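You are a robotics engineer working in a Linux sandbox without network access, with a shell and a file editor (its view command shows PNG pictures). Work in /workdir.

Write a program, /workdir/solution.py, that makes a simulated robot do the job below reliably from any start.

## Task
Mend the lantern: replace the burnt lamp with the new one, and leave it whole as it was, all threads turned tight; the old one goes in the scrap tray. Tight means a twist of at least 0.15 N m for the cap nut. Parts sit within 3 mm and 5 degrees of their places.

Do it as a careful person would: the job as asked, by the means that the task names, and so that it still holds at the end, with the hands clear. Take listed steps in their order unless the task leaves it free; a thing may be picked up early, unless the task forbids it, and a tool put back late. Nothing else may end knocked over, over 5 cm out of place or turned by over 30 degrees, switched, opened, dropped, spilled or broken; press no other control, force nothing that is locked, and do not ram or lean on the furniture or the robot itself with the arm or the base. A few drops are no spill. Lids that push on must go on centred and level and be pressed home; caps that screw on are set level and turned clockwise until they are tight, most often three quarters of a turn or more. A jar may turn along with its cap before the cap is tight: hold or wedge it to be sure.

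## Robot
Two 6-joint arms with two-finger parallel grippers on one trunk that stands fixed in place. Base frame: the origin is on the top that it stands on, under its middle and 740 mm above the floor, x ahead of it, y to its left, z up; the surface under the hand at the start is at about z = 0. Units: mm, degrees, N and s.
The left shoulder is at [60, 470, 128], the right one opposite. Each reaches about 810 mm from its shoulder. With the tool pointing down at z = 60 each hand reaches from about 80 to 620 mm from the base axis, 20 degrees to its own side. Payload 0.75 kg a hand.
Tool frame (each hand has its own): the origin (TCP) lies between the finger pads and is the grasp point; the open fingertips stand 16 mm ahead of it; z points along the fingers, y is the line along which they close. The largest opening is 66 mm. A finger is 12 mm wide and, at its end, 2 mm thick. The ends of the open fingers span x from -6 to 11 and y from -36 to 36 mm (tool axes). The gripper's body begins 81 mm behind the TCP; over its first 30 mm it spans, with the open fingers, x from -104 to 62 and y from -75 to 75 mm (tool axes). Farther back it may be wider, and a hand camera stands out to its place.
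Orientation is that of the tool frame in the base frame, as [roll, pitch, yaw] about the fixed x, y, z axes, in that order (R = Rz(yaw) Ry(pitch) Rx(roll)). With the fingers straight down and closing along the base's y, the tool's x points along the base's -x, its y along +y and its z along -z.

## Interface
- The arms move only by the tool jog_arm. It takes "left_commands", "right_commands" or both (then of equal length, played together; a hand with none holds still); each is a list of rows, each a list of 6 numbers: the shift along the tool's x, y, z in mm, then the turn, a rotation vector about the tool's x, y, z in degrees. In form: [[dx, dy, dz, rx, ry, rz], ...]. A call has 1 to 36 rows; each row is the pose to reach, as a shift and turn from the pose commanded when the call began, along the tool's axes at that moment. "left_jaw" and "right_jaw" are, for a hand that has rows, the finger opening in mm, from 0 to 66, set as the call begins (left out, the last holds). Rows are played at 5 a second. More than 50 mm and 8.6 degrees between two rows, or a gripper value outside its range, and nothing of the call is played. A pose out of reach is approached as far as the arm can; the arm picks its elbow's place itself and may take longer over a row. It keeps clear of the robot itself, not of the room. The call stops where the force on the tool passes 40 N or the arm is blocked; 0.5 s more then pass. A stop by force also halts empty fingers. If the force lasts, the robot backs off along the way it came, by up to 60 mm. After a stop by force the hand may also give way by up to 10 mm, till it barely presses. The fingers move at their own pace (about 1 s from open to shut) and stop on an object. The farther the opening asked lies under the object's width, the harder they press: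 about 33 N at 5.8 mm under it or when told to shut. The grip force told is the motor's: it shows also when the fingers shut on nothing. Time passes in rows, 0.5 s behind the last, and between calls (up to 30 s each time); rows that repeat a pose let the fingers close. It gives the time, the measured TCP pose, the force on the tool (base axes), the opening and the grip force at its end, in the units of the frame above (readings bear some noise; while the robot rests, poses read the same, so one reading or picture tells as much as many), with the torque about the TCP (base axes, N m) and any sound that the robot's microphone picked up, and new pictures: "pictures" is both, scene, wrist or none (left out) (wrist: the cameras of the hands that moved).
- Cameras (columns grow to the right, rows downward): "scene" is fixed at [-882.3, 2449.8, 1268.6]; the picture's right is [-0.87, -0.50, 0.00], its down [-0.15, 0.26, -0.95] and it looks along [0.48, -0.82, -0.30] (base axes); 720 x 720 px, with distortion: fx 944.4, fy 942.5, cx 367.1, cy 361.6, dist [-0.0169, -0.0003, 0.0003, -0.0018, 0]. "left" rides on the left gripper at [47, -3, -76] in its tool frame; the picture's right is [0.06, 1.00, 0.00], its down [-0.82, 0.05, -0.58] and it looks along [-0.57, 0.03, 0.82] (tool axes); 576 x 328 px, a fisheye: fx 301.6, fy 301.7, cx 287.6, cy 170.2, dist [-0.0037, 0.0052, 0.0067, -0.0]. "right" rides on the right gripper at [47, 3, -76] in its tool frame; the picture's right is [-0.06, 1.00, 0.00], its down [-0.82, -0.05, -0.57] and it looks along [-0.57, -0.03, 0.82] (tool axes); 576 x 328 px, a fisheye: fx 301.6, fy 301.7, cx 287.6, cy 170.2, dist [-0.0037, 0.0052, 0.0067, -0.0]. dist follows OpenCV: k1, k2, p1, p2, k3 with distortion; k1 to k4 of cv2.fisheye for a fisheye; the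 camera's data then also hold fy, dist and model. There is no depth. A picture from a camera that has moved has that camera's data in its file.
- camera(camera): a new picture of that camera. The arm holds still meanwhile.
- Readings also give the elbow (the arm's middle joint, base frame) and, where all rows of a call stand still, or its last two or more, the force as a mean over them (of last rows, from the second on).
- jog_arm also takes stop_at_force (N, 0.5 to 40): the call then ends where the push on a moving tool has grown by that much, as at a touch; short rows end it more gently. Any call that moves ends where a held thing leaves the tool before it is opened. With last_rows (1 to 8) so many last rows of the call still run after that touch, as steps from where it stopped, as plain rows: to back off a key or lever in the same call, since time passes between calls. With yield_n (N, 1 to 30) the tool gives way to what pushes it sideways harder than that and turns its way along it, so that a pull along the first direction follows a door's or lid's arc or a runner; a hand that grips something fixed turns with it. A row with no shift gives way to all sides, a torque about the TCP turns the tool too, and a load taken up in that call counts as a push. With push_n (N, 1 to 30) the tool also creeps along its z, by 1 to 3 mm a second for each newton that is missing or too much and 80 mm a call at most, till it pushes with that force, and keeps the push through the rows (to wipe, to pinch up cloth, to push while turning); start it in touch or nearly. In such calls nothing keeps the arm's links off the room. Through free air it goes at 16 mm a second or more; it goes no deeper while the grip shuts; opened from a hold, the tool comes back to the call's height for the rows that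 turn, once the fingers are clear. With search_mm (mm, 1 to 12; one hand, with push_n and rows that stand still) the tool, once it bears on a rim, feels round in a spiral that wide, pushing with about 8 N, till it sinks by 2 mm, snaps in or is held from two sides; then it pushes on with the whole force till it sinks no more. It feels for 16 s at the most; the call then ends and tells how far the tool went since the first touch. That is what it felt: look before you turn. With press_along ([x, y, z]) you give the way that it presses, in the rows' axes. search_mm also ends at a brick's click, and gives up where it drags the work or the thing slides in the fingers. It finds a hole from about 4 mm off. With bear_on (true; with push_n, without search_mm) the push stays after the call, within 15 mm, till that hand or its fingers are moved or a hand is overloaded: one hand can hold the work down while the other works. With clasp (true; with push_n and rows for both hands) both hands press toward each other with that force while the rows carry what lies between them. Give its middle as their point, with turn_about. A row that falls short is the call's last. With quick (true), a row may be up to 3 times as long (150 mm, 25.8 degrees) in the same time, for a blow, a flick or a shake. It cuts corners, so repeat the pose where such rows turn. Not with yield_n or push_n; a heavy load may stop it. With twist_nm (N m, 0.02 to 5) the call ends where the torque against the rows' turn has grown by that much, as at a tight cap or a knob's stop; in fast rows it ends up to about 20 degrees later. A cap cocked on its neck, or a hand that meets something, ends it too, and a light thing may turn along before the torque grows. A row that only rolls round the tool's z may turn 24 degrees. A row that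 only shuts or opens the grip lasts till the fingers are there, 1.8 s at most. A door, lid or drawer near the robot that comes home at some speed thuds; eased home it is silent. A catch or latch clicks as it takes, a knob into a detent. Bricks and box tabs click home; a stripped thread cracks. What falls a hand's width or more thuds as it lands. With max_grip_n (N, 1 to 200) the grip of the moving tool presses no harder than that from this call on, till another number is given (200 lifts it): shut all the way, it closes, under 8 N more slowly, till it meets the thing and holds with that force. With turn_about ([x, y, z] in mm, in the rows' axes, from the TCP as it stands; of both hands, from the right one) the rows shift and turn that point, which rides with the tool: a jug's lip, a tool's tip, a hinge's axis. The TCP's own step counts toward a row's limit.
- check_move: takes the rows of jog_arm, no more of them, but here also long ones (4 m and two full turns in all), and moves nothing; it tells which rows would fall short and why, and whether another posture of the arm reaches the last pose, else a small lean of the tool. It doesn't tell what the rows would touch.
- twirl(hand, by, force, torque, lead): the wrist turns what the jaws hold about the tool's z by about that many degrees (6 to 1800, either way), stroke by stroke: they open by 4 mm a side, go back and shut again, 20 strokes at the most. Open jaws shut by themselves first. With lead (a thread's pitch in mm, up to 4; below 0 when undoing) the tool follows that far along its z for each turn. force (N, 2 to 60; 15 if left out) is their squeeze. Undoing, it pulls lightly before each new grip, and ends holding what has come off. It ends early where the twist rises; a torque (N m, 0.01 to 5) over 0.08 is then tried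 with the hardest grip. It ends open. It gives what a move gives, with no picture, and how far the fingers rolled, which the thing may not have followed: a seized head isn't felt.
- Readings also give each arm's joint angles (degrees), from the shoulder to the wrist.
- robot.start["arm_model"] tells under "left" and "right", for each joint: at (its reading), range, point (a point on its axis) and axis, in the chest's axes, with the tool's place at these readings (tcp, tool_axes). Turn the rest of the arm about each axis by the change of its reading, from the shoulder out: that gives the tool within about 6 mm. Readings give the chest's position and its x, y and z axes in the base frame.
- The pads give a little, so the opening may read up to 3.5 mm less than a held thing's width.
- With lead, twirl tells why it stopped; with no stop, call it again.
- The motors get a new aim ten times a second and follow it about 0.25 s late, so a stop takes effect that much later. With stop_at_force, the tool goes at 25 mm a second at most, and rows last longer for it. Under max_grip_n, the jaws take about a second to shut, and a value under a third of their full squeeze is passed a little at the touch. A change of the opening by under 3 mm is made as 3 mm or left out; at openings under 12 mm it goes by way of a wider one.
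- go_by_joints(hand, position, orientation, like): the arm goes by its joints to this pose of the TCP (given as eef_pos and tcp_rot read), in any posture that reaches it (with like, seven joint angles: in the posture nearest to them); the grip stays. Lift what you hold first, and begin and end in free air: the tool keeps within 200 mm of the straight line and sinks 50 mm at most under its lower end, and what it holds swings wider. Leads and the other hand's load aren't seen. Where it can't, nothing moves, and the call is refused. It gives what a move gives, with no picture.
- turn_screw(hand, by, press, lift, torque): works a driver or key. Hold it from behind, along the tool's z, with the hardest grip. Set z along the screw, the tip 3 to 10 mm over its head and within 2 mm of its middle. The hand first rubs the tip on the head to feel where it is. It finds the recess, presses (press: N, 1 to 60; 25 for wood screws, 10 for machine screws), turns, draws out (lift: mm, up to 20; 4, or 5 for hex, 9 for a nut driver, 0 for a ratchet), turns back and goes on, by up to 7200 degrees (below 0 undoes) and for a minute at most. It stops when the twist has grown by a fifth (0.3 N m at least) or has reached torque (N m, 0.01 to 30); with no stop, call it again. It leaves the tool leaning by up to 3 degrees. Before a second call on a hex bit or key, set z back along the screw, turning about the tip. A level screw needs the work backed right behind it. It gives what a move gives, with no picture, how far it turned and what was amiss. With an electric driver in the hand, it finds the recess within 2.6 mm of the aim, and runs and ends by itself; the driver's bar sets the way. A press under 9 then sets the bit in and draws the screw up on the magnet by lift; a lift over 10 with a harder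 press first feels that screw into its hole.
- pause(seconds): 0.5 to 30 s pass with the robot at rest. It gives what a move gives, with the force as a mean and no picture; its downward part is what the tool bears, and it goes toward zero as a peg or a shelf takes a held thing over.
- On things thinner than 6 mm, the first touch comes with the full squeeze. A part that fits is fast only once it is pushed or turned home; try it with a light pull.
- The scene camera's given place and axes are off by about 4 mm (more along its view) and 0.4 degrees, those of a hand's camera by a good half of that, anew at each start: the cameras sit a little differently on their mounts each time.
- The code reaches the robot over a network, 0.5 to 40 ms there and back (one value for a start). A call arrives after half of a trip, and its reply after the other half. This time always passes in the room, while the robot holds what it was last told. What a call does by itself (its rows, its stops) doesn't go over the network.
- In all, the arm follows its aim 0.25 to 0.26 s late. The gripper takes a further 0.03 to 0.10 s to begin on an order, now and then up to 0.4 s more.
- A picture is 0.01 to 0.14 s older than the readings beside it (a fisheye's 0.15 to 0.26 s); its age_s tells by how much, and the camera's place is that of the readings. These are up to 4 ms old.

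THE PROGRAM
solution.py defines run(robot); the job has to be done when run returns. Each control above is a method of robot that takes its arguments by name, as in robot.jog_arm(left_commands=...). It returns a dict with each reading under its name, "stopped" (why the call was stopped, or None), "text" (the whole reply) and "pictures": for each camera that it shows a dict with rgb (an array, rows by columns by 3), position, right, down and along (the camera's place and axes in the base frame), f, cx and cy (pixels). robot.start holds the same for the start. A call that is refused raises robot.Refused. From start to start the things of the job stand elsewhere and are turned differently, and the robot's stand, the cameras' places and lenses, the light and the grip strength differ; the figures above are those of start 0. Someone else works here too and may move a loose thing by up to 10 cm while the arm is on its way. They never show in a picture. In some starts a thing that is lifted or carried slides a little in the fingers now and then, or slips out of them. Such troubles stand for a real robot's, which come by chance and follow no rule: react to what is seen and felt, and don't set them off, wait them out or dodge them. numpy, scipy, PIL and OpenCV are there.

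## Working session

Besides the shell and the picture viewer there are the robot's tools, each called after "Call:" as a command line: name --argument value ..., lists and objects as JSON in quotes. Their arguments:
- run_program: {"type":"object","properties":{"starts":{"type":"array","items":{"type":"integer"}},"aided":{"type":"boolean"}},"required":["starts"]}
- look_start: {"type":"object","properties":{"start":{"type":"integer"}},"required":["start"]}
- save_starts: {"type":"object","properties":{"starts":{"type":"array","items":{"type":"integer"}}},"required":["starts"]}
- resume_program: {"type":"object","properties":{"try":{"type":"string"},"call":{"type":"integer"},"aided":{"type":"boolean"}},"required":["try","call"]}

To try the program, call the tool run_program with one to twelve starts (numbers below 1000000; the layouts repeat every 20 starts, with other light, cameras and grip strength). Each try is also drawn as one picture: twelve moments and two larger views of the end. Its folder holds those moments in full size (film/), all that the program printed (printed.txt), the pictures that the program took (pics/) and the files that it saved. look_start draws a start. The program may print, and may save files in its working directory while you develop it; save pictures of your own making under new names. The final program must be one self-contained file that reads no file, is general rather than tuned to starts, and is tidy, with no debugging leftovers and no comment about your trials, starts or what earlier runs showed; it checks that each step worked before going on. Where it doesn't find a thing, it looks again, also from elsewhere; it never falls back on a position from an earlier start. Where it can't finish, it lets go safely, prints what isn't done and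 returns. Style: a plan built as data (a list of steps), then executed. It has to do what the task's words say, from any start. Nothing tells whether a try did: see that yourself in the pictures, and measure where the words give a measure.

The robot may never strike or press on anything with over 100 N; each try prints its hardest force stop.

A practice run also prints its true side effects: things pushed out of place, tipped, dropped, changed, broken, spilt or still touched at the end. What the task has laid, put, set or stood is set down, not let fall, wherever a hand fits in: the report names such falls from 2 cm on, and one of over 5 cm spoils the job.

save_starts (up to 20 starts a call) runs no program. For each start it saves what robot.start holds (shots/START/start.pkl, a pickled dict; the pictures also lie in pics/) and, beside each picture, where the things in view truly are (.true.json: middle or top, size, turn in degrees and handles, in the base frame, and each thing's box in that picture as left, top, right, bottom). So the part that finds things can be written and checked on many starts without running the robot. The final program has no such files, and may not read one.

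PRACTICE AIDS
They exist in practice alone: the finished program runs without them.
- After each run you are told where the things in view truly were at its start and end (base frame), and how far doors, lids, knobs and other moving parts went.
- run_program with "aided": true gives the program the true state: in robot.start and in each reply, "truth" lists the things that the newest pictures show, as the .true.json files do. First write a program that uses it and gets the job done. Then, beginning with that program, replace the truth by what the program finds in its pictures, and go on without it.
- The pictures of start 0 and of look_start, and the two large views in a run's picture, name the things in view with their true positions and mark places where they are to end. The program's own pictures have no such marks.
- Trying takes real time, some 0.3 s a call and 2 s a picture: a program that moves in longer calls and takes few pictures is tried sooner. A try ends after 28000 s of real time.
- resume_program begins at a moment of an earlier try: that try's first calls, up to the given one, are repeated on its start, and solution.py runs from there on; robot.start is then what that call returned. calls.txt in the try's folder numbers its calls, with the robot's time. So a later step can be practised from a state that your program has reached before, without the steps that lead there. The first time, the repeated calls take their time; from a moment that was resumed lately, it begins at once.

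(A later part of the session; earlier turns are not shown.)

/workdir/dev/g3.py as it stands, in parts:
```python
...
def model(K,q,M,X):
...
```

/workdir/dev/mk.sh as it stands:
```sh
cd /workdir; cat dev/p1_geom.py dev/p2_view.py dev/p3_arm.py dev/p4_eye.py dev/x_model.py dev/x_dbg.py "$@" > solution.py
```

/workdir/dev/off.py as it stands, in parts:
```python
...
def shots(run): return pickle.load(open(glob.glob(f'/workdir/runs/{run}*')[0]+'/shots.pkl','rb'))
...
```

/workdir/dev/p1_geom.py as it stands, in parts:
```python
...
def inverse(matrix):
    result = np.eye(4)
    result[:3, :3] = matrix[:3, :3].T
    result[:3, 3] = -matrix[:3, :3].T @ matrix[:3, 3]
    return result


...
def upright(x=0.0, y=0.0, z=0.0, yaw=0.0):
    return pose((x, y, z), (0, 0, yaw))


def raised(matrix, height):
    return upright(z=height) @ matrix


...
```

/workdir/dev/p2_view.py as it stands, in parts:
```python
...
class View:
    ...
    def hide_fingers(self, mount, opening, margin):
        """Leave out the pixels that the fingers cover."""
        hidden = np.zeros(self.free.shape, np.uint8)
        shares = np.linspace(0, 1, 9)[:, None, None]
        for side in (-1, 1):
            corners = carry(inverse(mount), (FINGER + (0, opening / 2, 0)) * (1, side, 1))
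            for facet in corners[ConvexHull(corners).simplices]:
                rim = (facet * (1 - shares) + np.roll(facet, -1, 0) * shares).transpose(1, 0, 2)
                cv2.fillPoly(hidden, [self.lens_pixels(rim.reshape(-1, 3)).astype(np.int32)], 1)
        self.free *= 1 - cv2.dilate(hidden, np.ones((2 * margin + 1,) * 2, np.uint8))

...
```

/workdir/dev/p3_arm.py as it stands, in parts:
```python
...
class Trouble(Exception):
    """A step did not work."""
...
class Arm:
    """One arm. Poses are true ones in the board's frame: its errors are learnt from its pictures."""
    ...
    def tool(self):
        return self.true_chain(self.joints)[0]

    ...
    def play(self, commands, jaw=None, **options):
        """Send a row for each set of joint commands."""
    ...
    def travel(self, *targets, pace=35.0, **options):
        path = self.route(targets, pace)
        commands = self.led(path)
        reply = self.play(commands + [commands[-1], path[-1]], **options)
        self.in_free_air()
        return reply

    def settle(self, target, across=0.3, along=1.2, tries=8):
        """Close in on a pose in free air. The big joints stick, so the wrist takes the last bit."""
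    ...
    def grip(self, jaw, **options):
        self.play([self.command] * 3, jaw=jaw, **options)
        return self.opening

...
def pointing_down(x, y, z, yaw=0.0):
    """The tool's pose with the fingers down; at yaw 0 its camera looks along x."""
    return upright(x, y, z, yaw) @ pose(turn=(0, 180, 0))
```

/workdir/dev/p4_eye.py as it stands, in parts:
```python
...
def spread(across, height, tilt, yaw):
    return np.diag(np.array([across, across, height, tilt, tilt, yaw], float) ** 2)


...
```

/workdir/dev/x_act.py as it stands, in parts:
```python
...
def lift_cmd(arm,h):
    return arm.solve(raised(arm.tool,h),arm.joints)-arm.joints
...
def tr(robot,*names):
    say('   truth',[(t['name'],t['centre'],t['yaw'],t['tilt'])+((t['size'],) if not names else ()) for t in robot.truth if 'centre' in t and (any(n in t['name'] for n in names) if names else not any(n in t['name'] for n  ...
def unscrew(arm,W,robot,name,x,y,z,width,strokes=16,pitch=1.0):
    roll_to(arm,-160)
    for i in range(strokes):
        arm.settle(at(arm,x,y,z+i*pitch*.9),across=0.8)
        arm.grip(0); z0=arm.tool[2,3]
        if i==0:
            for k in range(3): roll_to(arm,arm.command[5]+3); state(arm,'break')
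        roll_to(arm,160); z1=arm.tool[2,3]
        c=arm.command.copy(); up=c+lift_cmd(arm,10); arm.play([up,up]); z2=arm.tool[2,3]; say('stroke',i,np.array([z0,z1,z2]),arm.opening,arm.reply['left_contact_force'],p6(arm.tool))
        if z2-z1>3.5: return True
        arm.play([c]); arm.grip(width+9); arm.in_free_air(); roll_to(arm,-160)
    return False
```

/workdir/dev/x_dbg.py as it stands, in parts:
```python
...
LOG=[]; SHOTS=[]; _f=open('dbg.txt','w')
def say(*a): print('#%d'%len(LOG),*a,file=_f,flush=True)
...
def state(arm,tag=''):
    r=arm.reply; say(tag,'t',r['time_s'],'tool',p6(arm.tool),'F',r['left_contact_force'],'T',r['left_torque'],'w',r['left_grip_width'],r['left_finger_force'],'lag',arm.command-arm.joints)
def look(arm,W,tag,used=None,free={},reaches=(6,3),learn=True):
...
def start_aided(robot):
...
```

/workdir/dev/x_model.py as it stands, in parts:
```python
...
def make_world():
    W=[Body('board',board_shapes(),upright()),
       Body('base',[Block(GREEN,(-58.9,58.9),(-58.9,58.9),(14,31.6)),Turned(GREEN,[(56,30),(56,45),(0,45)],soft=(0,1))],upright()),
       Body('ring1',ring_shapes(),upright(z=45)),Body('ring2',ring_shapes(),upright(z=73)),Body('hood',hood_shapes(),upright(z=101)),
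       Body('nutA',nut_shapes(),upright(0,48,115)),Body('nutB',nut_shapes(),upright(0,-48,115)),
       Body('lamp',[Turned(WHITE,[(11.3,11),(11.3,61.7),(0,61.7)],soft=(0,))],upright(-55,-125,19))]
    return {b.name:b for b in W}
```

```bash
cd /workdir && sed -i 's/(FINGER + (0, opening/(FINGER_HULL + (0, opening/' dev/p2_view.py && sh dev/mk.sh dev/x_act.py dev/e5.py && cat dev/off.py dev/ba.py dev/mont.py
```

```text
# offline: load code + tools;  shots(run) -> views with bodies
exec(open('/workdir/dev/ba.py').read())
exec(open('/workdir/dev/p3_arm.py').read()); exec(open('/workdir/dev/p4_eye.py').read()); exec(open('/workdir/dev/x_model.py').read())
import glob
def shots(run): return pickle.load(open(glob.glob(f'/workdir/runs/{run}*')[0]+'/shots.pkl','rb'))
def rebuild(s,margin=4):
    v=View(s['pic'],s['place']); v.hide_fingers(s['mount'],s['opening'],margin); W=make_world()
    W={k:b for k,b in W.items() if k in s['bodies']}
    for k in W: W[k].place=s['bodies'][k]
    return v,W
def raw(s,sc=1.5,text=''):
    im=cv2.resize(s['pic']['rgb'][::-1,::-1,::-1].copy(),None,fx=sc,fy=sc,interpolation=cv2.INTER_CUBIC); cv2.putText(im,text+' '+s['tag'],(4,14),0,.5,(0,255,255)); return im
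if __name__=='__main__' and len(sys.argv)>4:
    S=shots(sys.argv[1]); mode=sys.argv[2]; sc=float(sys.argv[3]); ims=[]
    for i in map(int,sys.argv[4:]):
        if mode=='raw': ims.append(raw(S[i],sc,str(i)))
        else: v,W=rebuild(S[i]); ims.append(draw(v,list(W.values()),sc,text=f"{i} {S[i]['tag']}"))
    sheet(ims,min(len(ims),max(1,int(3.05/sc))))
# offline tools: geometry bundle adjustment
import pickle, sys, json
exec(open('/workdir/dev/p1_geom.py').read()); exec(open('/workdir/dev/p2_view.py').read())
np.set_printoptions(precision=2, suppress=True, linewidth=200)
def tcp_of(r,h='left'):
    T=np.eye(4); T[:3,:3]=Rotation.from_euler('xyz',r[h+'_tcp_rot'],degrees=True).as_matrix(); T[:3,3]=r[h+'_eef_pos']; return T
def cam_of(p):
    T=np.eye(4); T[:3,:3]=Rotation.from_matrix(np.c_[p['right'],p['down'],p['along']]).as_matrix(); T[:3,3]=p['position']; return T
def mkview(r,h='left',margin=8):
    p=r['pictures'][h]; v=View(p,cam_of(p)); v.nom=v.place.copy(); v.r=r; v.tcp=tcp_of(r,h)
    v.paints=v.paints.astype(np.float16)
    v.hide_fingers(inverse(v.tcp)@v.nom,r[h+'_grip_width'],margin); return v
def fit(view,bodies,use,priors,reaches=(30,30,20,12,6,3)):
    # priors: {obj:(mean,sigma6)}
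    objs=list(priors); n=6*len(objs)
    for reach in reaches:
        O=[(b,)+view.outline(b,bodies) for b in use]; O=[o for o in O if len(o[1])]
        for it in range(2):
            M=[view.match(carry(b.place,p),nm,pa,reach) for b,p,nm,pa,w in O]
            for it2 in range(3):
                H=np.zeros((n,n)); g=np.zeros(n); st={}
                for (b,p,nm,pa,w),(f,q) in zip(O,M):
                    e,Jc,Jb=view.misfit(b,p,nm,f); J=np.zeros((len(e),n))
                    for k,o in enumerate(objs):
                        if o is view: J[:,6*k:6*k+6]=Jc
                        if o is b: J[:,6*k:6*k+6]=Jb
                    s=max(0.5,reach/5); ww=w*q*np.where(pa[0]==pa[1],0.5*(reach<=6),1)/(1+(e/s)**2)/(2*s)**2
                    H+=J.T@(J*ww[:,None]); g+=J.T@(ww*e); d=pa[0]!=pa[1]
                    st[b.name]=(round(float((w*q*(abs(e)<1.2))[d].sum()/max(w[d].sum(),1e-6)),2),int(w[d].sum()))
                for k,o in enumerate(objs):
                    m,sg=priors[o]; W=1/np.array(sg,float)**2; H[6*k:6*k+6,6*k:6*k+6]+=np.diag(W); g[6*k:6*k+6]+=W*step_between(o.place,m)
                d=np.linalg.solve(H,g)
                for k,o in enumerate(objs): o.place=stepped(o.place,d[6*k:6*k+6])
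    view.H=H
    return st
def draw(view,bodies,sc=1.5,crop=None,text=''):
    im=view.rgb[:,:,::-1].astype(np.uint8).copy(); im=cv2.resize(im,None,fx=sc,fy=sc,interpolation=cv2.INTER_CUBIC)
    cs,_=cv2.findContours(cv2.resize(view.free,None,fx=sc,fy=sc).astype(np.uint8),cv2.RETR_LIST,cv2.CHAIN_APPROX_NONE); cv2.drawContours(im,cs,-1,(255,128,0),1)
    for b in bodies:
        p,nm,pa,w=view.outline(b,bodies)
        if not len(p): continue
        for u,a in zip(view.pixels(carry(b.place,p)),pa.T):
            cv2.circle(im,tuple((((u+.5)*sc-.5)*16).astype(int).tolist()),12,(255,0,255) if a[0]!=a[1] else (0,255,255),-1,cv2.LINE_AA,4)
    if crop is not None:
        u=(view.pixels(np.array(crop[0],float))*sc); im=cv2.getRectSubPix(im,crop[1],(float(int(u[0]))+.5,float(int(u[1]))+.5))
    im=im[::-1,::-1].copy(); cv2.putText(im,text,(4,14),0,.5,(0,255,255)); return im
def sheet(ims,cols,out='tmp/a.png'):
    ims=list(ims)
    while len(ims)%cols: ims.append(ims[0]*0)
    cv2.imwrite(out,np.vstack([np.hstack(ims[i:i+cols]) for i in range(0,len(ims),cols)]))
def adjust(views,make,P,keys,iters=3,reach=3,sig=3.0):
    # make(P,view)->bodies ; views carry own pose; Schur complement on the cameras
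    P0=dict(P)
    for it in range(iters):
        n=len(keys); A=np.zeros((n,n)); a=np.zeros(n); keep=[]; E=[]; cache={}
        for v in views:
            kind=getattr(v,'kind',0)
            if kind not in cache: cache[kind]=(make(P,v),[make({**P,k:P[k]+1e-3},v) for k in keys])
            B,Bk=cache[kind]; eye=v.place[:3,3]; JJ=[];ee=[];WW=[]
            for i,b in enumerate(B):
                p,nm,pa,w=v.outline(b,B)
                if not len(p): continue
                f,q=v.match(carry(b.place,p),nm,pa,reach); e,Jc,Jb=v.misfit(b,p,nm,f)
                allp=b.edges(eye)[0]; d={x.tobytes():j for j,x in enumerate(allp)}; idx=[d[x.tobytes()] for x in p]
                gw=Jb[:,:3]@b.place[:3,:3].T; pw=carry(b.place,p)
                Jp=np.array([((carry(bk[i].place,bk[i].edges(eye)[0][idx])-pw)*gw).sum(1)*1e3 for bk in Bk]).T
                JJ.append(np.c_[Jc,Jp]); ee.append(e); WW.append(w*q*np.where(pa[0]==pa[1],.5,1)/(1+(e/max(.5,reach/5))**2))
            if not JJ: continue
            J=np.vstack(JJ); e=np.concatenate(ee); W=np.concatenate(WW); H=J.T@(J*W[:,None]); g=J.T@(W*e); E.append(e[W>0.01])
            Hi=np.linalg.inv(H[:6,:6]+np.eye(6)*.01); A+=H[6:,6:]-H[6:,:6]@Hi@H[:6,6:]; a+=g[6:]-H[6:,:6]@Hi@g[:6]; keep.append((v,Hi,H[:6,6:],g[:6]))
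        A+=np.eye(n)/sig**2; d=np.linalg.solve(A,a)
        for k,x in zip(keys,d): P[k]+=float(x)
        for v,Hi,Hc,g in keep: v.place=stepped(v.place,Hi@(g-Hc@d))
    s=np.sqrt(np.diag(np.linalg.inv(A)))
    print('median err',np.median(abs(np.concatenate(E))).round(3),' '.join('%s=%.2f(%.2f)'%(k,P[k],x) for k,x in zip(keys,s)))
import sys, cv2, numpy as np
# usage: mont.py out cols scale files...   (hand pictures are turned by 180 degrees)
out, cols, sc = sys.argv[1], int(sys.argv[2]), float(sys.argv[3])
ims = []
for f in sys.argv[4:]:
    im = cv2.imread(f)
    if im.shape[:2] == (328, 576): im = im[::-1, ::-1].copy()
    im = cv2.resize(im, None, fx=sc, fy=sc, interpolation=cv2.INTER_CUBIC if sc > 1 else cv2.INTER_AREA)
    cv2.putText(im, f.split('/')[-1][:-4], (4, 14), 0, 0.5, (0, 255, 255), 1)
    ims.append(im)
h = max(i.shape[0] for i in ims); w = max(i.shape[1] for i in ims)
ims = [np.pad(i, ((0, h - i.shape[0]), (0, w - i.shape[1]), (0, 0))) for i in ims]
while len(ims) % cols: ims.append(ims[0] * 0)
cv2.imwrite(out, np.vstack([np.hstack(ims[i:i + cols]) for i in range(0, len(ims), cols)]))
```

Call:
run_program --starts '[4]' --aided true

```text
start 4: the program ran to its end; ended at 266 s after 156 calls; force stops 0; side effects: none; picture: runs/007_start4/film.png
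truly, at the start (base frame, mm): louvre ring middle [290.0, 110.0, 65.0], turned -90.0 degrees; louvre ring middle [290.0, 110.0, 93.0], turned -90.0 degrees; lantern hood middle [290.0, 110.0, 126.0], turned -90.0 degrees; new lamp middle [235.0, -15.0, 51.0], turned -90.0 degrees; cap nut middle [290.0, 158.0, 126.0], turned -90.0 degrees; cap nut middle [290.0, 62.0, 126.0], turned -90.0 degrees; scrap tray top [265.0, -150.0, 18.0], turned -90.0 degrees; lantern base middle [290.0, 110.0, 70.0], turned -90.0 degrees; lantern repair board middle [350.0, 110.0, 13.0], turned -90.0 degrees; scrap tray middle [265.0, -150.0, 28.0], turned -90.0 degrees; lantern leaflet middle [620.0, 110.0, 133.0], turned -90.0 degrees
truly, at the end (base frame, mm): louvre ring middle [290.0, 78.0, 71.0], turned -90.0 degrees; louvre ring middle [290.0, 81.0, 99.0], turned -90.0 degrees; lantern hood middle [290.0, 84.0, 132.0], turned -90.0 degrees; new lamp middle [235.0, -15.0, 51.0], turned -90.0 degrees; cap nut middle [220.0, 230.0, 25.0], turned 113.0 degrees; cap nut middle [290.0, 38.0, 141.0], turned -66.0 degrees; scrap tray top [265.0, -150.0, 18.0], turned -90.0 degrees; lantern base middle [290.0, 79.0, 76.0], turned -90.0 degrees; lantern repair board middle [350.0, 110.0, 13.0], turned -90.0 degrees; scrap tray middle [265.0, -150.0, 28.0], turned -90.0 degrees; lantern leaflet middle [620.0, 110.0, 133.0], turned -90.0 degrees
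```

```bash
cd /workdir && tr -s ' ' < runs/007_start4/dbg.txt | sed "s/{'board.*}//" | cut -c1-230
```

```text
#4 look 0 cal [-0.2 -3.14 3.77 -1.43 1.07 1.09] 
#7 look 1 cal [-0.03 0.31 0.43 0.02 0.05 -0.13] 
#11 look 2 cal [-0.39 -0.13 -0.76 0.07 0.23 0.01] 
#14 look 3 cal [ 0.5 -0.42 0.08 -0.07 -0.12 0.09] 
#18 look 4 cal [-0.1 0.13 -0.36 0.07 -0.06 -0.02] 
#22 look 5 cal [ 0.23 -0.66 0.02 -0.06 -0.03 -0.06] 
#25 look 6 cal [ 0.1 -0.07 -0.26 -0.04 0.02 0. ] 
#25 [ 1.49 -1.9 0.38 -0.26 -0.24 -0.54 0. 0.24 0.87 -1.62 -0.02 0.07 -2.11 1.3 5.1 -0.1 0.12 0.03 0.01 -0.18 -0. ]
#27 look 7 above nut [ 0.11 0.13 0.02 -0.04 0.02 0.06]  ('nutA', array([ 0.08, 48.06, 115.07, 0. , -0. , -0. ]))
#36 break t 52.4 tool [ -0.65 48.63 137.95 0.48 -0.3 149.71] F [0.5, 0.1, -0.1] T [-0.03, -0.09, -0.03] w 20.1 30.0 lag [ 0.09 0. -0.17 -0.21 0.03 0.55]
#37 break t 53.2 tool [ -0.75 48.63 137.95 0.48 -0.33 153.01] F [0.0, -1.0, -0.8] T [-0.04, -0.1, 0.01] w 19.8 30.2 lag [ 0.06 -0.01 -0.16 -0.18 -0. 0.22]
#38 break t 53.9 tool [ -0.65 48.52 137.96 0.31 -0.31 155.51] F [-0.2, 0.1, 0.8] T [0.02, -0.05, -0.06] w 19.6 29.6 lag [ 0. 0.04 -0.22 -0.06 0.13 0.63]
#40 stroke 0 [137.96 138.87 139.27] 19.4 [-0.6, 0.7, -16.6] [ -0.62 49.64 139.27 0.74 -0.99 106.33]
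#48 stroke 1 [139.64 140.26 141.66] 19.4 [0.0, 0.3, -18.1] [ -0.73 49.03 141.66 0.53 -0.29 107.11]
#54 stroke 2 [139.56 140.25 141.95] 19.4 [-1.1, -0.4, -17.2] [ -0.34 48.53 141.95 0.63 -0.28 106.62]
#62 stroke 3 [141.07 141.79 142.98] 19.4 [-2.3, 1.9, -17.4] [ -0.51 48.31 142.98 0.37 -0.47 106.22]
#69 stroke 4 [142.57 143.38 144.28] 19.4 [-1.6, 0.4, -15.2] [ -0.21 47.9 144.28 0.34 -0.38 106.03]
#77 stroke 5 [142.96 143.47 144.96] 19.4 [-1.9, 1.7, -18.8] [ -1. 48.63 144.96 0.74 -0.66 106.55]
#89 stroke 6 [144.27 144.97 150.48] 19.4 [-1.2, 2.7, -4.0] [ -0.08 48.81 150.48 0.58 -0.5 106.57]
#93 look 8 lifted [ 0.1 0.13 -0.06 -0.02 -0.03 -0.02]  ('nutA', array([-70.7 , 120.88, 167.31, 0.66, -1.58, -89.81]))
#93 [-0.15 -0.05 24.25 1.81 -0.79 -0.01]
#93 truth [('cap nut', [219.0, 231.0, 178.0], 113.0, 0), ('cap nut', [289.0, 63.0, 126.0], -90.0, 0)]
#95 down t 159.7 tool [-70.14 120.21 36.8 0.25 -0.32 -90.01] F [-3.9, 5.5, 8.3] T [0.03, -0.11, -0.03] w 19.4 30.5 lag [ 0.02 0.55 0.42 -0.04 -0.24 0.05]
#96 t 161.6 tool [-70.26 120.12 36.79 0.35 -0.23 -90.21] F [0.2, -1.9, -0.1] T [0.16, 0.02, -0.01] w 40.5 0.0 lag [ 0.09 0.56 0.4 -0.22 -0.21 0.43]
#98 look 9 nut down [-0.18 0.25 -0.31 -0.07 -0.03 0. ]  ('nutA', array([-70.33, 119.39, 13.97, 0. , -0. , -0. ]))
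#98 truth [('cap nut', [220.0, 230.0, 25.0], 113.0, 0), ('cap nut', [289.0, 63.0, 126.0], -90.0, 0)]
#101 look 10 above nut [ 0.08 0.34 -0.08 -0.05 0. 0.03]  ('nutB', array([ -0. , -47.88, 115.05, 0. , -0. , -0. ]))
#109 break t 179.3 tool [ 0.56 -48.23 138.66 -0.04 -0.34 141.6 ] F [2.8, -3.8, 1.6] T [0.19, 0.09, -0.1] w 20.7 30.0 lag [-0.03 -0.17 0.2 0.19 -0.2 0.94]
#110 break t 180.1 tool [ 0.56 -48.23 138.66 0.01 -0.33 144.6 ] F [0.0, 1.8, -0.3] T [0.0, -0.1, -0.1] w 20.7 30.2 lag [-0.01 -0.18 0.22 0.14 -0.22 0.97]
#111 break t 180.8 tool [ 0.66 -48.23 138.66 -0.02 -0.25 147.8 ] F [2.0, -3.7, 2.7] T [0.18, 0.06, -0.04] w 20.7 30.1 lag [ 0. -0.13 0.14 0.14 -0.11 0.78]
#113 stroke 0 [138.66 138.85 140.76] 20.7 [-1.2, 2.8, -10.0] [ -0.02 -46.82 140.76 0.2 -0.76 99.41]
#122 stroke 1 [139.08 139.88 142.49] 20.7 [-4.8, 8.2, -11.9] [ -0.19 -45.33 142.49 0.17 -1.17 99.33]
#129 stroke 2 [139.85 140.56 143.67] 20.7 [-4.0, 8.5, -12.1] [ -0.09 -45.22 143.67 0.35 -1.04 99.53]
#135 stroke 3 [140.96 141.47 143.38] 20.7 [-4.4, 8.6, -11.2] [ -0.1 -46.33 143.38 0.12 -0.88 99.12]
#143 stroke 4 [141.47 142.48 146.48] 19.8 [-4.3, 8.5, -11.1] [ -0.18 -45.33 146.48 0.25 -1.07 99.05]
#145 >> jog_arm stopped in row 23 (left hand): the held thing left the tool; the commanded pose is now the measured one
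#146 look 11 lifted [ 0.02 -0.02 -0.1 0.02 -0.01 0.06]  ('nutB', array([-14.59, 62.41, 162.45, 0.24, -0.42, -25.38]))
#146 [-0.01 0. 24.02 -0. -0. -0.01]
#146 truth [('cap nut', [220.0, 230.0, 25.0], 113.0, 0), ('cap nut', [290.0, 38.0, 141.0], -66.0, 6)]
#148 down t 253.7 tool [-20.38 120.59 32.16 0.19 -0.28 -90.03] F [5.0, -5.9, -2.7] T [0.06, 0.13, 0.01] w 0.0 23.5 lag [-0.01 -0.45 0.08 0.05 -0.04 -0.01]
#149 t 256.3 tool [-20.3 120.09 32.05 0.19 -0.08 -90.23] F [2.6, -1.8, 1.6] T [0.08, 0.15, 0.03] w 40.1 0.1 lag [ 0.03 -0.45 0.06 -0.12 0.13 0.33]
#151 look 12 nut down [ 0.06 0.22 0.04 -0.05 0. 0.01]  ('nutB', array([-20., 120., 14., 0., 0., -0.]))
#151 truth [('cap nut', [220.0, 230.0, 25.0], 113.0, 0), ('cap nut', [290.0, 38.0, 141.0], -66.0, 6)]
#154 look 13 end [ 0.03 -0.06 -0.19 -0.05 0.04 0.01]  ('hood', array([ 0.03, -0.78, 101.05, 0. , -0.01, -0. ]))
#156 look 14 end [-0.07 -0.22 0.06 0.08 -0.06 0. ]  ('hood', array([ -0.21, -0.39, 101.02, -0. , -0. , -0. ]))
```

View /workdir/runs/007_start4/film.png

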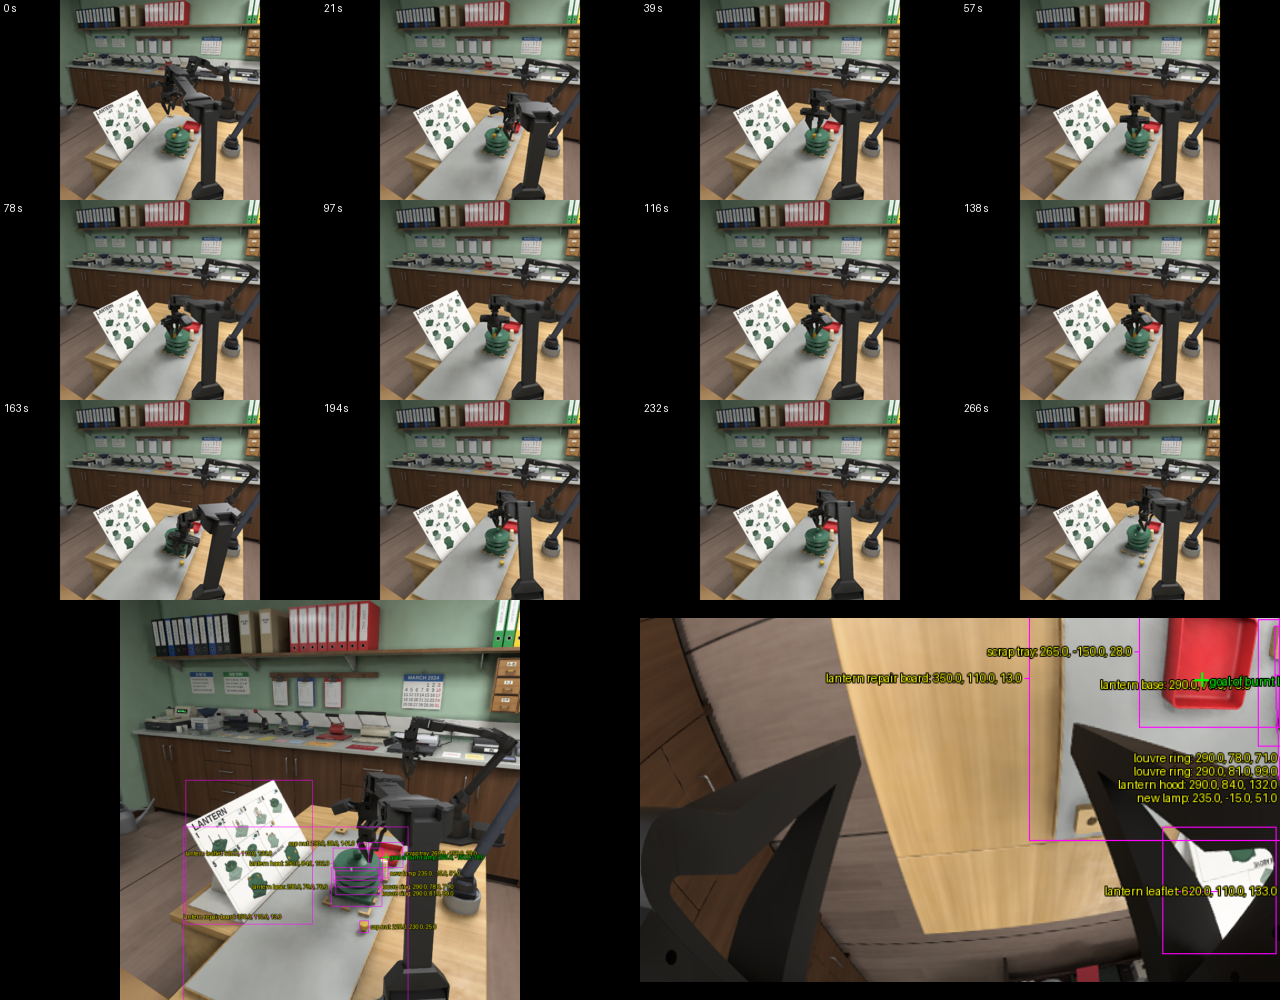

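```bash
cd /workdir
python3 - <<'E'
s=open('dev/x_act.py').read()
s=s.replace("""        c=arm.command.copy(); up=c+lift_cmd(arm,10); arm.play([up,up]); z2=arm.tool[2,3];""","""        c=arm.command.copy(); up=c+lift_cmd(arm,10 if i>=6 else 0); arm.play([up,up]); z2=arm.tool[2,3];""")
s=s.replace("if z2-z1>3.5: return True","if z2-z1>3.5 and arm.reply['left_contact_force'][2]>-7.5: return True")
s+='''
def nuts_off(arm,W,robot):
    for name,y,spot in (('nutA',48,(-75,110)),('nutB',-48,(-15,110))):
        arm.travel(pointing_down(0,y,200,-90),pointing_down(0,y,175,-90),jaw=32)
        look(arm,W,'above nut',free={name:spread(1,.3,.1,.01)})
        T=pointing_down(0,y,139,-90); arm.travel(T,pace=8)
        if not unscrew(arm,W,robot,name,0,y,139,22): raise Trouble('nut')
        arm.travel(raised(arm.tool,40),pace=10); arm.travel(pointing_down(*spot,190,-90),pointing_down(*spot,50,-90))
        arm.travel(pointing_down(*spot,34,-90),pace=4); state(arm,'down'); arm.grip(40)
        arm.travel(pointing_down(*spot,80,-90)); W[name].place=upright(*spot,14); look(arm,W,'nut down',free={name:spread(3,.3,.1,.01)},reaches=(12,6,3)); tr(robot,'nut')
        arm.travel(pointing_down(*spot,200,-90))
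def survey(arm,W,tag,x,y,z,used=('board',),yaws=(0,-45,-90,-150),back=(15,40)):
    for k,yaw in enumerate(yaws):
        b=back[k%len(back)]; d=np.radians(yaw)
        try: arm.travel(pointing_down(x-b*np.cos(d),y-b*np.sin(d),z,yaw),jaw=66)
        except Trouble as e: say(e); continue
        arm.play([arm.command]); look(arm,W,tag,used=used)
'''
open('dev/x_act.py','w').write(s)
E
cat > dev/e6.py <<'E'
def experiment(robot):
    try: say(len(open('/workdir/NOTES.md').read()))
    except Exception as e: say(e)
    arm,W=start_aided(robot)
    nuts_off(arm,W,robot)
    survey(arm,W,'no nuts',0,0,180)
    arm.travel(pointing_down(0,0,180,-90),jaw=45); T=pointing_down(0,0,143,-90); arm.travel(T,pace=8); arm.settle(T,across=.6); arm.grip(0); state(arm,'hood')
    look(arm,W,'hood gripped',used=['board'])
    for h in (10,20,30,45):
        arm.travel(raised(T,h),pace=6); state(arm,'hood up')
    W['hood'].place=arm.tool@inverse(T)@W['hood'].place; look(arm,W,'hood up',used=['board']); tr(robot,'hood'); tr(robot)
    P=pointing_down(110,340,143-87,-90)
    arm.travel(raised(P,130),raised(P,15)); arm.travel(raised(P,-4),pace=4); state(arm,'hood down'); arm.grip(50); arm.travel(raised(P,50)); W['hood'].place=upright(110,340,14)
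    survey(arm,W,'hood parked',110,340,100); tr(robot,'hood')
    arm.travel(raised(P,130))
    survey(arm,W,'no hood',0,0,160,yaws=(-150,-90,-45,0,45,90)); tr(robot)
E
sh dev/mk.sh dev/x_act.py dev/e6.py
```

```text
(no output)
```

Call:
run_program --starts '[4]' --aided true

```text
start 4: the program ran to its end; ended at 369 s after 223 calls; force stops 0; side effects: none; picture: runs/008_start4/film.png
truly, at the start (base frame, mm): louvre ring middle [290.0, 110.0, 65.0], turned -90.0 degrees; louvre ring middle [290.0, 110.0, 93.0], turned -90.0 degrees; lantern hood middle [290.0, 110.0, 126.0], turned -90.0 degrees; new lamp middle [235.0, -15.0, 51.0], turned -90.0 degrees; cap nut middle [290.0, 158.0, 126.0], turned -90.0 degrees; cap nut middle [290.0, 62.0, 126.0], turned -90.0 degrees; scrap tray top [265.0, -150.0, 18.0], turned -90.0 degrees; lantern base middle [290.0, 110.0, 70.0], turned -90.0 degrees; lantern repair board middle [350.0, 110.0, 13.0], turned -90.0 degrees; scrap tray middle [265.0, -150.0, 28.0], turned -90.0 degrees; lantern leaflet middle [620.0, 110.0, 133.0], turned -90.0 degrees
truly, at the end (base frame, mm): lens tube middle [290.0, 110.0, 76.0], turned -90.0 degrees; louvre ring middle [290.0, 109.0, 65.0], turned -90.0 degrees; louvre ring middle [290.0, 109.0, 93.0], turned -90.0 degrees; lantern hood middle [399.0, 448.0, 39.0], turned -90.0 degrees; new lamp middle [235.0, -15.0, 51.0], turned -90.0 degrees; cap nut middle [214.0, 222.0, 25.0], turned 113.0 degrees; cap nut middle [283.0, 210.0, 25.0], turned 158.0 degrees; burnt lamp middle [290.0, 110.0, 65.0], turned -90.0 degrees; scrap tray top [265.0, -150.0, 18.0], turned -90.0 degrees; lantern base middle [290.0, 110.0, 70.0], turned -90.0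 degrees; lantern repair board middle [350.0, 110.0, 13.0], turned -90.0 degrees; scrap tray middle [265.0, -150.0, 28.0], turned -90.0 degrees; lantern leaflet middle [620.0, 110.0, 133.0], turned -90.0 degrees
```

```bash
cd /workdir && tr -s ' ' < runs/008_start4/dbg.txt | sed "s/{'board.*}//" | cut -c1-420 | grep -v "cal \|break"
```

```text
#0 3305
#25 [ 0.92 -1.58 0.42 -0.17 -0.16 -0.53 0. 0.18 0.77 -1.66 0. 0.08 -2.09 1.28 5.1 -0.11 0.11 0.03 0.01 -0.17 -0. ]
#27 look 7 above nut [-0.06 -0.08 -0.13 0.02 -0.01 0.05]  ('nutA', array([ 0.1 , 48. , 115.05, 0. , -0. , -0. ]))
#40 stroke 0 [137.96 138.87 138.87] 19.6 [-0.9, 1.1, 2.5] [ -0.31 49.85 138.87 0.46 -0.47 106.51]
#46 stroke 1 [138.86 139.68 139.68] 19.4 [0.7, 0.7, 1.6] [ -0.02 47.92 139.68 0.15 -0.14 106.2 ]
#53 stroke 2 [141.89 142.4 142.39] 19.4 [-1.8, 1.7, 0.9] [ 0.4 47.51 142.39 0.02 -0.08 106.11]
#59 stroke 3 [142.2 142.9 142.8] 19.4 [2.7, -2.6, 4.9] [ 0.4 47.81 142.8 0.05 -0.17 106.22]
#67 stroke 4 [142.31 142.91 142.91] 19.4 [-0.2, 1.2, -0.4] [ 0.21 48.01 142.91 -0.05 -0.2 106.11]
#73 stroke 5 [142.91 143.61 143.6 ] 19.4 [-1.5, 1.8, -0.3] [ 0.41 47.4 143.6 -0.11 -0. 106.31]
#79 stroke 6 [143.31 143.71 147.92] 19.4 [-0.8, 0.6, -4.6] [ -0.44 48.61 147.92 0.15 -0.55 106.55]
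#83 down t 142.8 tool [-76.35 112.44 35.62 0.19 -0.3 -90.33] F [-3.9, 6.1, 9.4] T [0.06, -0.06, 0.0] w 19.4 31.0 lag [ 0.03 0.8 -0.05 -0. -0.24 0.18]
#86 look 8 nut down [-0.23 0.3 0.03 -0.09 -0.03 -0.01]  ('nutA', array([-76.37, 111.34, 13.97, -0. , -0. , -0. ]))
#86 truth [('cap nut', [214.0, 222.0, 25.0], 113.0, 0), ('cap nut', [290.0, 62.0, 126.0], -90.0, 0)]
#89 look 9 above nut [-0.06 0.52 -0.42 -0.28 -0.03 0.01]  ('nutB', array([ -0.06, -48.12, 115. , 0. , -0. , -0. ]))
#105 stroke 0 [136.3 137. 137. ] 20.7 [2.4, -4.2, 3.0] [ 0.15 -48.14 137. -0. -0.18 99.08]
#114 stroke 1 [139.4 140.32 140.32] 20.7 [-0.3, 0.0, -0.4] [ 0.07 -47.25 140.32 -0.06 -0.48 99.5 ]
#122 stroke 2 [140.71 141.51 141.51] 20.9 [0.0, 0.4, 0.7] [ 0.17 -48.45 141.51 -0.11 -0.19 99.2 ]
#128 stroke 3 [141.2 142.02 142.02] 20.7 [2.2, -2.7, 5.6] [ 0.18 -47.75 142.02 -0.07 -0.4 99.01]
#135 stroke 4 [141.71 142.52 142.52] 20.5 [1.2, -3.6, 2.1] [ 0.27 -48.26 142.52 -0.21 -0.21 99.31]
#145 stroke 5 [143.13 143.83 143.83] 19.4 [-0.2, -0.7, 1.0] [ 0.08 -48.27 143.83 -0.3 -0.23 98.91]
#151 stroke 6 [143.73 144.24 149.33] 19.4 [-1.9, 4.0, -3.1] [ -0.58 -46.46 149.33 0.1 -0.87 99.26]
#155 down t 269.4 tool [ -7.82 102.07 50.54 -2.11 2.81 -91.48] F [-5.8, 8.8, 21.1] T [-3.01, -0.63, -0.55] w 19.4 30.2 lag [ 0.19 0.82 0.5 -0.22 0.24 0.18]
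#158 look 10 nut down [-0.19 -0.2 0.12 0.03 -0.01 0.01]  ('nutB', array([-15.52, 109.42, 14. , -0. , -0. , 0. ]))
#158 truth [('cap nut', [214.0, 222.0, 25.0], 113.0, 0), ('cap nut', [283.0, 210.0, 25.0], 158.0, 0)]
#162 look 11 no nuts [-0.02 0.03 -0. -0.01 -0. -0.02] 
#165 look 12 no nuts [-0.1 -0.07 -0.11 0.07 -0.05 0.01] 
#168 look 13 no nuts [-0.14 0.04 -0.13 -0.05 -0.05 -0.03] 
#171 look 14 no nuts [-0.03 0.13 -0.09 -0.06 -0.02 -0.05] 
#182 hood t 308.8 tool [ 0.15 0.15 141.88 0.09 -0.28 -90.21] F [1.4, -0.7, 0.7] T [0.28, 0.09, -0.01] w 24.9 30.1 lag [-0.06 -0.06 -0.09 0.18 0.06 0.07]
#183 look 15 hood gripped [0. 0. 0. 0. 0. 0.] 
#184 hood up t 310.6 tool [ -0.1 0.64 148.99 0.19 -0.49 -90.17] F [0.3, -0.6, -2.5] T [-0.11, -0.04, 0.03] w 24.9 30.2 lag [-0.01 -0.43 -0.27 0.11 0.12 0.13]
#185 hood up t 312.3 tool [ 0.54 -0.89 159.71 0.18 -0.49 -90.21] F [4.0, -5.5, 0.6] T [0.1, 0.13, 0.01] w 24.9 29.9 lag [-0.06 -0.65 0.27 0.12 -0.16 0.13]
#186 hood up t 313.9 tool [ 0.59 -0.61 170.72 0.07 -0.29 -90.16] F [1.1, -3.3, 0.0] T [0.03, -0.02, -0.02] w 24.9 30.1 lag [-0.02 -0.41 0.12 0.1 -0.02 0.12]
#187 hood up t 315.6 tool [ 0.72 -1.13 183.12 0.16 -0.29 -90.09] F [5.1, -7.7, 0.8] T [0.17, 0.05, 0.0] w 24.9 30.3 lag [-0.01 -0.68 -0.04 0.02 0.21 0.08]
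#188 look 16 hood up [ 0. -0.05 0.06 0.12 0. -0. ] 
#188 truth [('lantern hood', [291.0, 107.0, 167.0], -90.0, 0)]
#188 truth [('louvre ring', [290.0, 109.0, 65.0], -90.0, 0, [130.0, 130.0, 39.0]), ('louvre ring', [290.0, 109.0, 93.0], -90.0, 0, [130.0, 130.0, 39.0]), ('lantern base', [290.0, 110.0, 70.0], -90.0, 0, [120.0, 120.0, 112.0])]
#190 hood down t 322.4 tool [107.66 339.55 53.09 0.59 0.18 -90.1 ] F [-5.7, 0.0, 9.3] T [0.01, -0.09, 0.05] w 24.9 30.1 lag [ 0.03 0.62 0.19 -0.22 -0.24 0.18]
#195 look 17 hood parked [-0.1 0.4 -0.42 -0.17 0.12 0.08] 
#198 look 18 hood parked [-0.43 0.34 0.25 -0.08 -0.04 -0.02] 
#201 look 19 hood parked [ 0.1 0.28 -0.09 0.1 0.05 0.04] 
#204 look 20 hood parked [ 0.1 0.23 0.32 0.01 -0.05 0. ] 
#204 truth [('lantern hood', [399.0, 448.0, 39.0], -90.0, 0)]
#208 look 21 no hood [-0.02 0.09 -0.1 -0.05 -0.02 -0.05] 
#211 look 22 no hood [ 0.04 -0.05 -0.17 -0.03 0.02 0.03] 
#214 look 23 no hood [-0.05 -0.03 -0.1 -0. -0.03 -0. ] 
#217 look 24 no hood [ 0.02 -0.11 -0.07 0.05 -0.02 0.02] 
#220 look 25 no hood [ 0.07 -0.08 -0.1 0.05 0.06 0. ] 
#223 look 26 no hood [ 0.02 -0.11 -0.27 0.02 0.11 -0.06] 
#223 truth [('lens tube', [290.0, 110.0, 76.0], -90.0, 0, [44.0, 44.0, 71.0]), ('louvre ring', [290.0, 109.0, 65.0], -90.0, 0, [130.0, 130.0, 39.0]), ('louvre ring', [290.0, 109.0, 93.0], -90.0, 0, [130.0, 130.0, 39.0]), ('burnt lamp', [290.0, 110.0, 65.0], -90.0, 0, [23.0, 23.0, 63.0]), ('lantern base', [290.0, 110.0, 70.0], -90.0, 0, [120.0, 120.0, 112.0])]
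```

```bash
cd /workdir
python3 dev/off.py 008 raw 1.0 11 12 13 16 17 19 21 22 23 24 25 26
```

```text
(no output)
```

View /workdir/tmp/a.png

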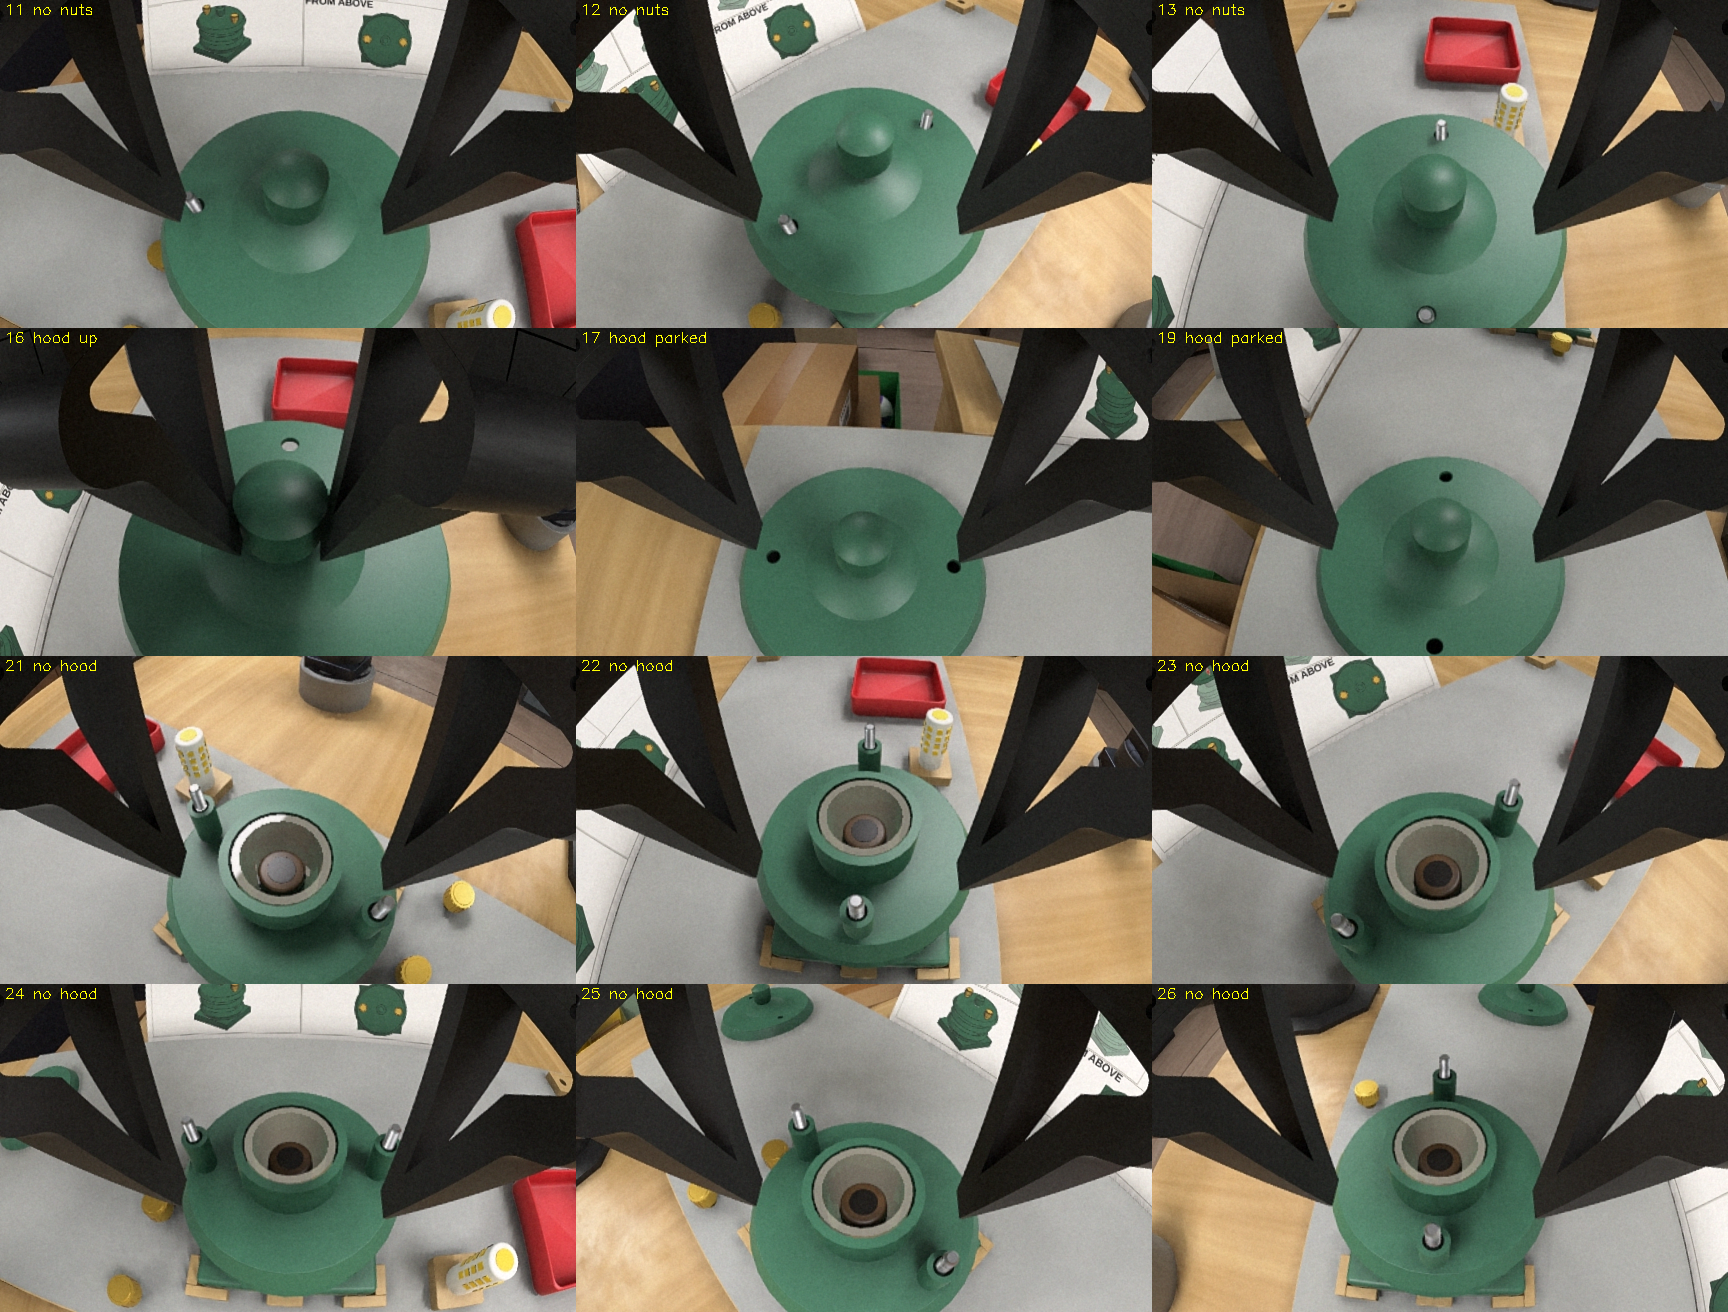

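```bash
cd /workdir
head -5 runs/008_start4/calls.txt; tail -3 runs/008_start4/calls.txt
cat >> dev/x_dbg.py <<'E'
def resumed(robot,run,index):
    import glob
    d=glob.glob(f'/workdir/runs/{run}_*')[0]; s=pickle.load(open(d+'/shots.pkl','rb'))[index]; LOG.extend(pickle.load(open(d+'/log.pkl','rb'))[:s['call']])
    arm=Arm.__new__(Arm); vars(arm).update(s['arm']); arm.robot=robot; arm.reply=[r for n,k,r in LOG if 'left_eef_pos' in r][-1]
    W=make_world()
    for k in W: W[k].place=s['bodies'].get(k,W[k].place)
    return arm,W
E
cat > dev/e7.py <<'E'
def experiment(robot):
    arm,W=resumed(robot,'008',26)
    arm.travel(pointing_down(0,0,160,-90),jaw=66); T=pointing_down(0,0,110,-90); arm.settle(raised(T,25),across=1); arm.travel(T,pace=8); arm.settle(T,across=.6); arm.grip(0); state(arm,'ring')
    look(arm,W,'ring gripped',used=['board'])
    for h in (10,20,30,40,50,65):
        arm.travel(raised(T,h),pace=6); state(arm,'ring up')
    W['ring2'].place=arm.tool@inverse(T)@W['ring2'].place; look(arm,W,'ring up',used=['board']); tr(robot)
    P=pointing_down(110,190,110-59,-90)
    arm.travel(raised(P,130),raised(P,15)); arm.travel(raised(P,-4),pace=4); state(arm,'ring down'); arm.grip(66); arm.travel(raised(P,50)); W['ring2'].place=upright(110,190,14)
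    survey(arm,W,'ring parked',110,190,100); tr(robot)
    arm.travel(raised(P,130))
    survey(arm,W,'no ring',0,0,155,yaws=(45,0,-150,-90)); tr(robot)
    T=pointing_down(0,0,108,-90); arm.travel(raised(T,25)); arm.settle(raised(T,25),across=1); arm.travel(T,pace=8); arm.settle(T,across=.6); arm.grip(0,max_grip_n=12); state(arm,'tube')
    look(arm,W,'tube gripped',used=['board'])
    for h in (10,20,40,60,100):
        arm.travel(raised(T,h),pace=6); state(arm,'tube up')
    look(arm,W,'tube up',used=['board']); tr(robot)
    P=pointing_down(-10,240,108-26.5,-90)
    arm.travel(raised(P,130),raised(P,15)); arm.travel(raised(P,-4),pace=4); state(arm,'tube down'); arm.grip(66,max_grip_n=200); arm.travel(raised(P,50))
    survey(arm,W,'tube parked',-10,240,125); tr(robot)
    arm.travel(raised(P,100))
    survey(arm,W,'no tube',0,0,155,yaws=(45,0,-150,-90)); tr(robot)
    arm.travel(pointing_down(0,0,155,-90),jaw=32); T=pointing_down(0,0,102,-90); arm.travel(raised(T,25)); arm.settle(raised(T,25),across=1); look(arm,W,'over lamp',used=['board'])
E
sh dev/mk.sh dev/x_act.py dev/e7.py
```

```text
1 3.6 s jog_arm
2 5.6 s jog_arm
3 6.3 s jog_arm
4 6.3 s camera
5 9.5 s jog_arm
221 368.2 s jog_arm
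222 369.0 s jog_arm
223 369.0 s camera
```

Call:
resume_program --try "008_start4" --call 223 --aided true

```text
start 4: the program ran to its end; ended at 534 s after 99 calls; force stops 0; side effects: none; picture: runs/009_start4/film.png
truly, at the start (base frame, mm): louvre ring middle [290.0, 110.0, 65.0], turned -90.0 degrees; louvre ring middle [290.0, 110.0, 93.0], turned -90.0 degrees; lantern hood middle [290.0, 110.0, 126.0], turned -90.0 degrees; new lamp middle [235.0, -15.0, 51.0], turned -90.0 degrees; cap nut middle [290.0, 158.0, 126.0], turned -90.0 degrees; cap nut middle [290.0, 62.0, 126.0], turned -90.0 degrees; scrap tray top [265.0, -150.0, 18.0], turned -90.0 degrees; lantern base middle [290.0, 110.0, 70.0], turned -90.0 degrees; lantern repair board middle [350.0, 110.0, 13.0], turned -90.0 degrees; scrap tray middle [265.0, -150.0, 28.0], turned -90.0 degrees; lantern leaflet middle [620.0, 110.0, 133.0], turned -90.0 degrees
truly, at the end (base frame, mm): lens tube middle [280.0, 349.0, 50.0], turned -89.0 degrees; louvre ring middle [290.0, 110.0, 65.0], turned -90.0 degrees; louvre ring middle [399.0, 298.0, 33.0], turned -85.0 degrees; lantern hood middle [399.0, 448.0, 39.0], turned -90.0 degrees; new lamp middle [235.0, -15.0, 51.0], turned -90.0 degrees; cap nut middle [214.0, 222.0, 25.0], turned 113.0 degrees; cap nut middle [283.0, 210.0, 25.0], turned 158.0 degrees; burnt lamp middle [290.0, 110.0, 65.0], turned -90.0 degrees; scrap tray top [265.0, -150.0, 18.0], turned -90.0 degrees; lantern base middle [290.0, 110.0, 70.0], turned -90.0 degrees; lantern repair board middle [350.0, 110.0, 13.0], turned -90.0 degrees; scrap tray middle [265.0, -150.0, 28.0], turned -90.0 degrees; lantern leaflet middle [620.0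, 110.0, 133.0], turned -90.0 degrees
```

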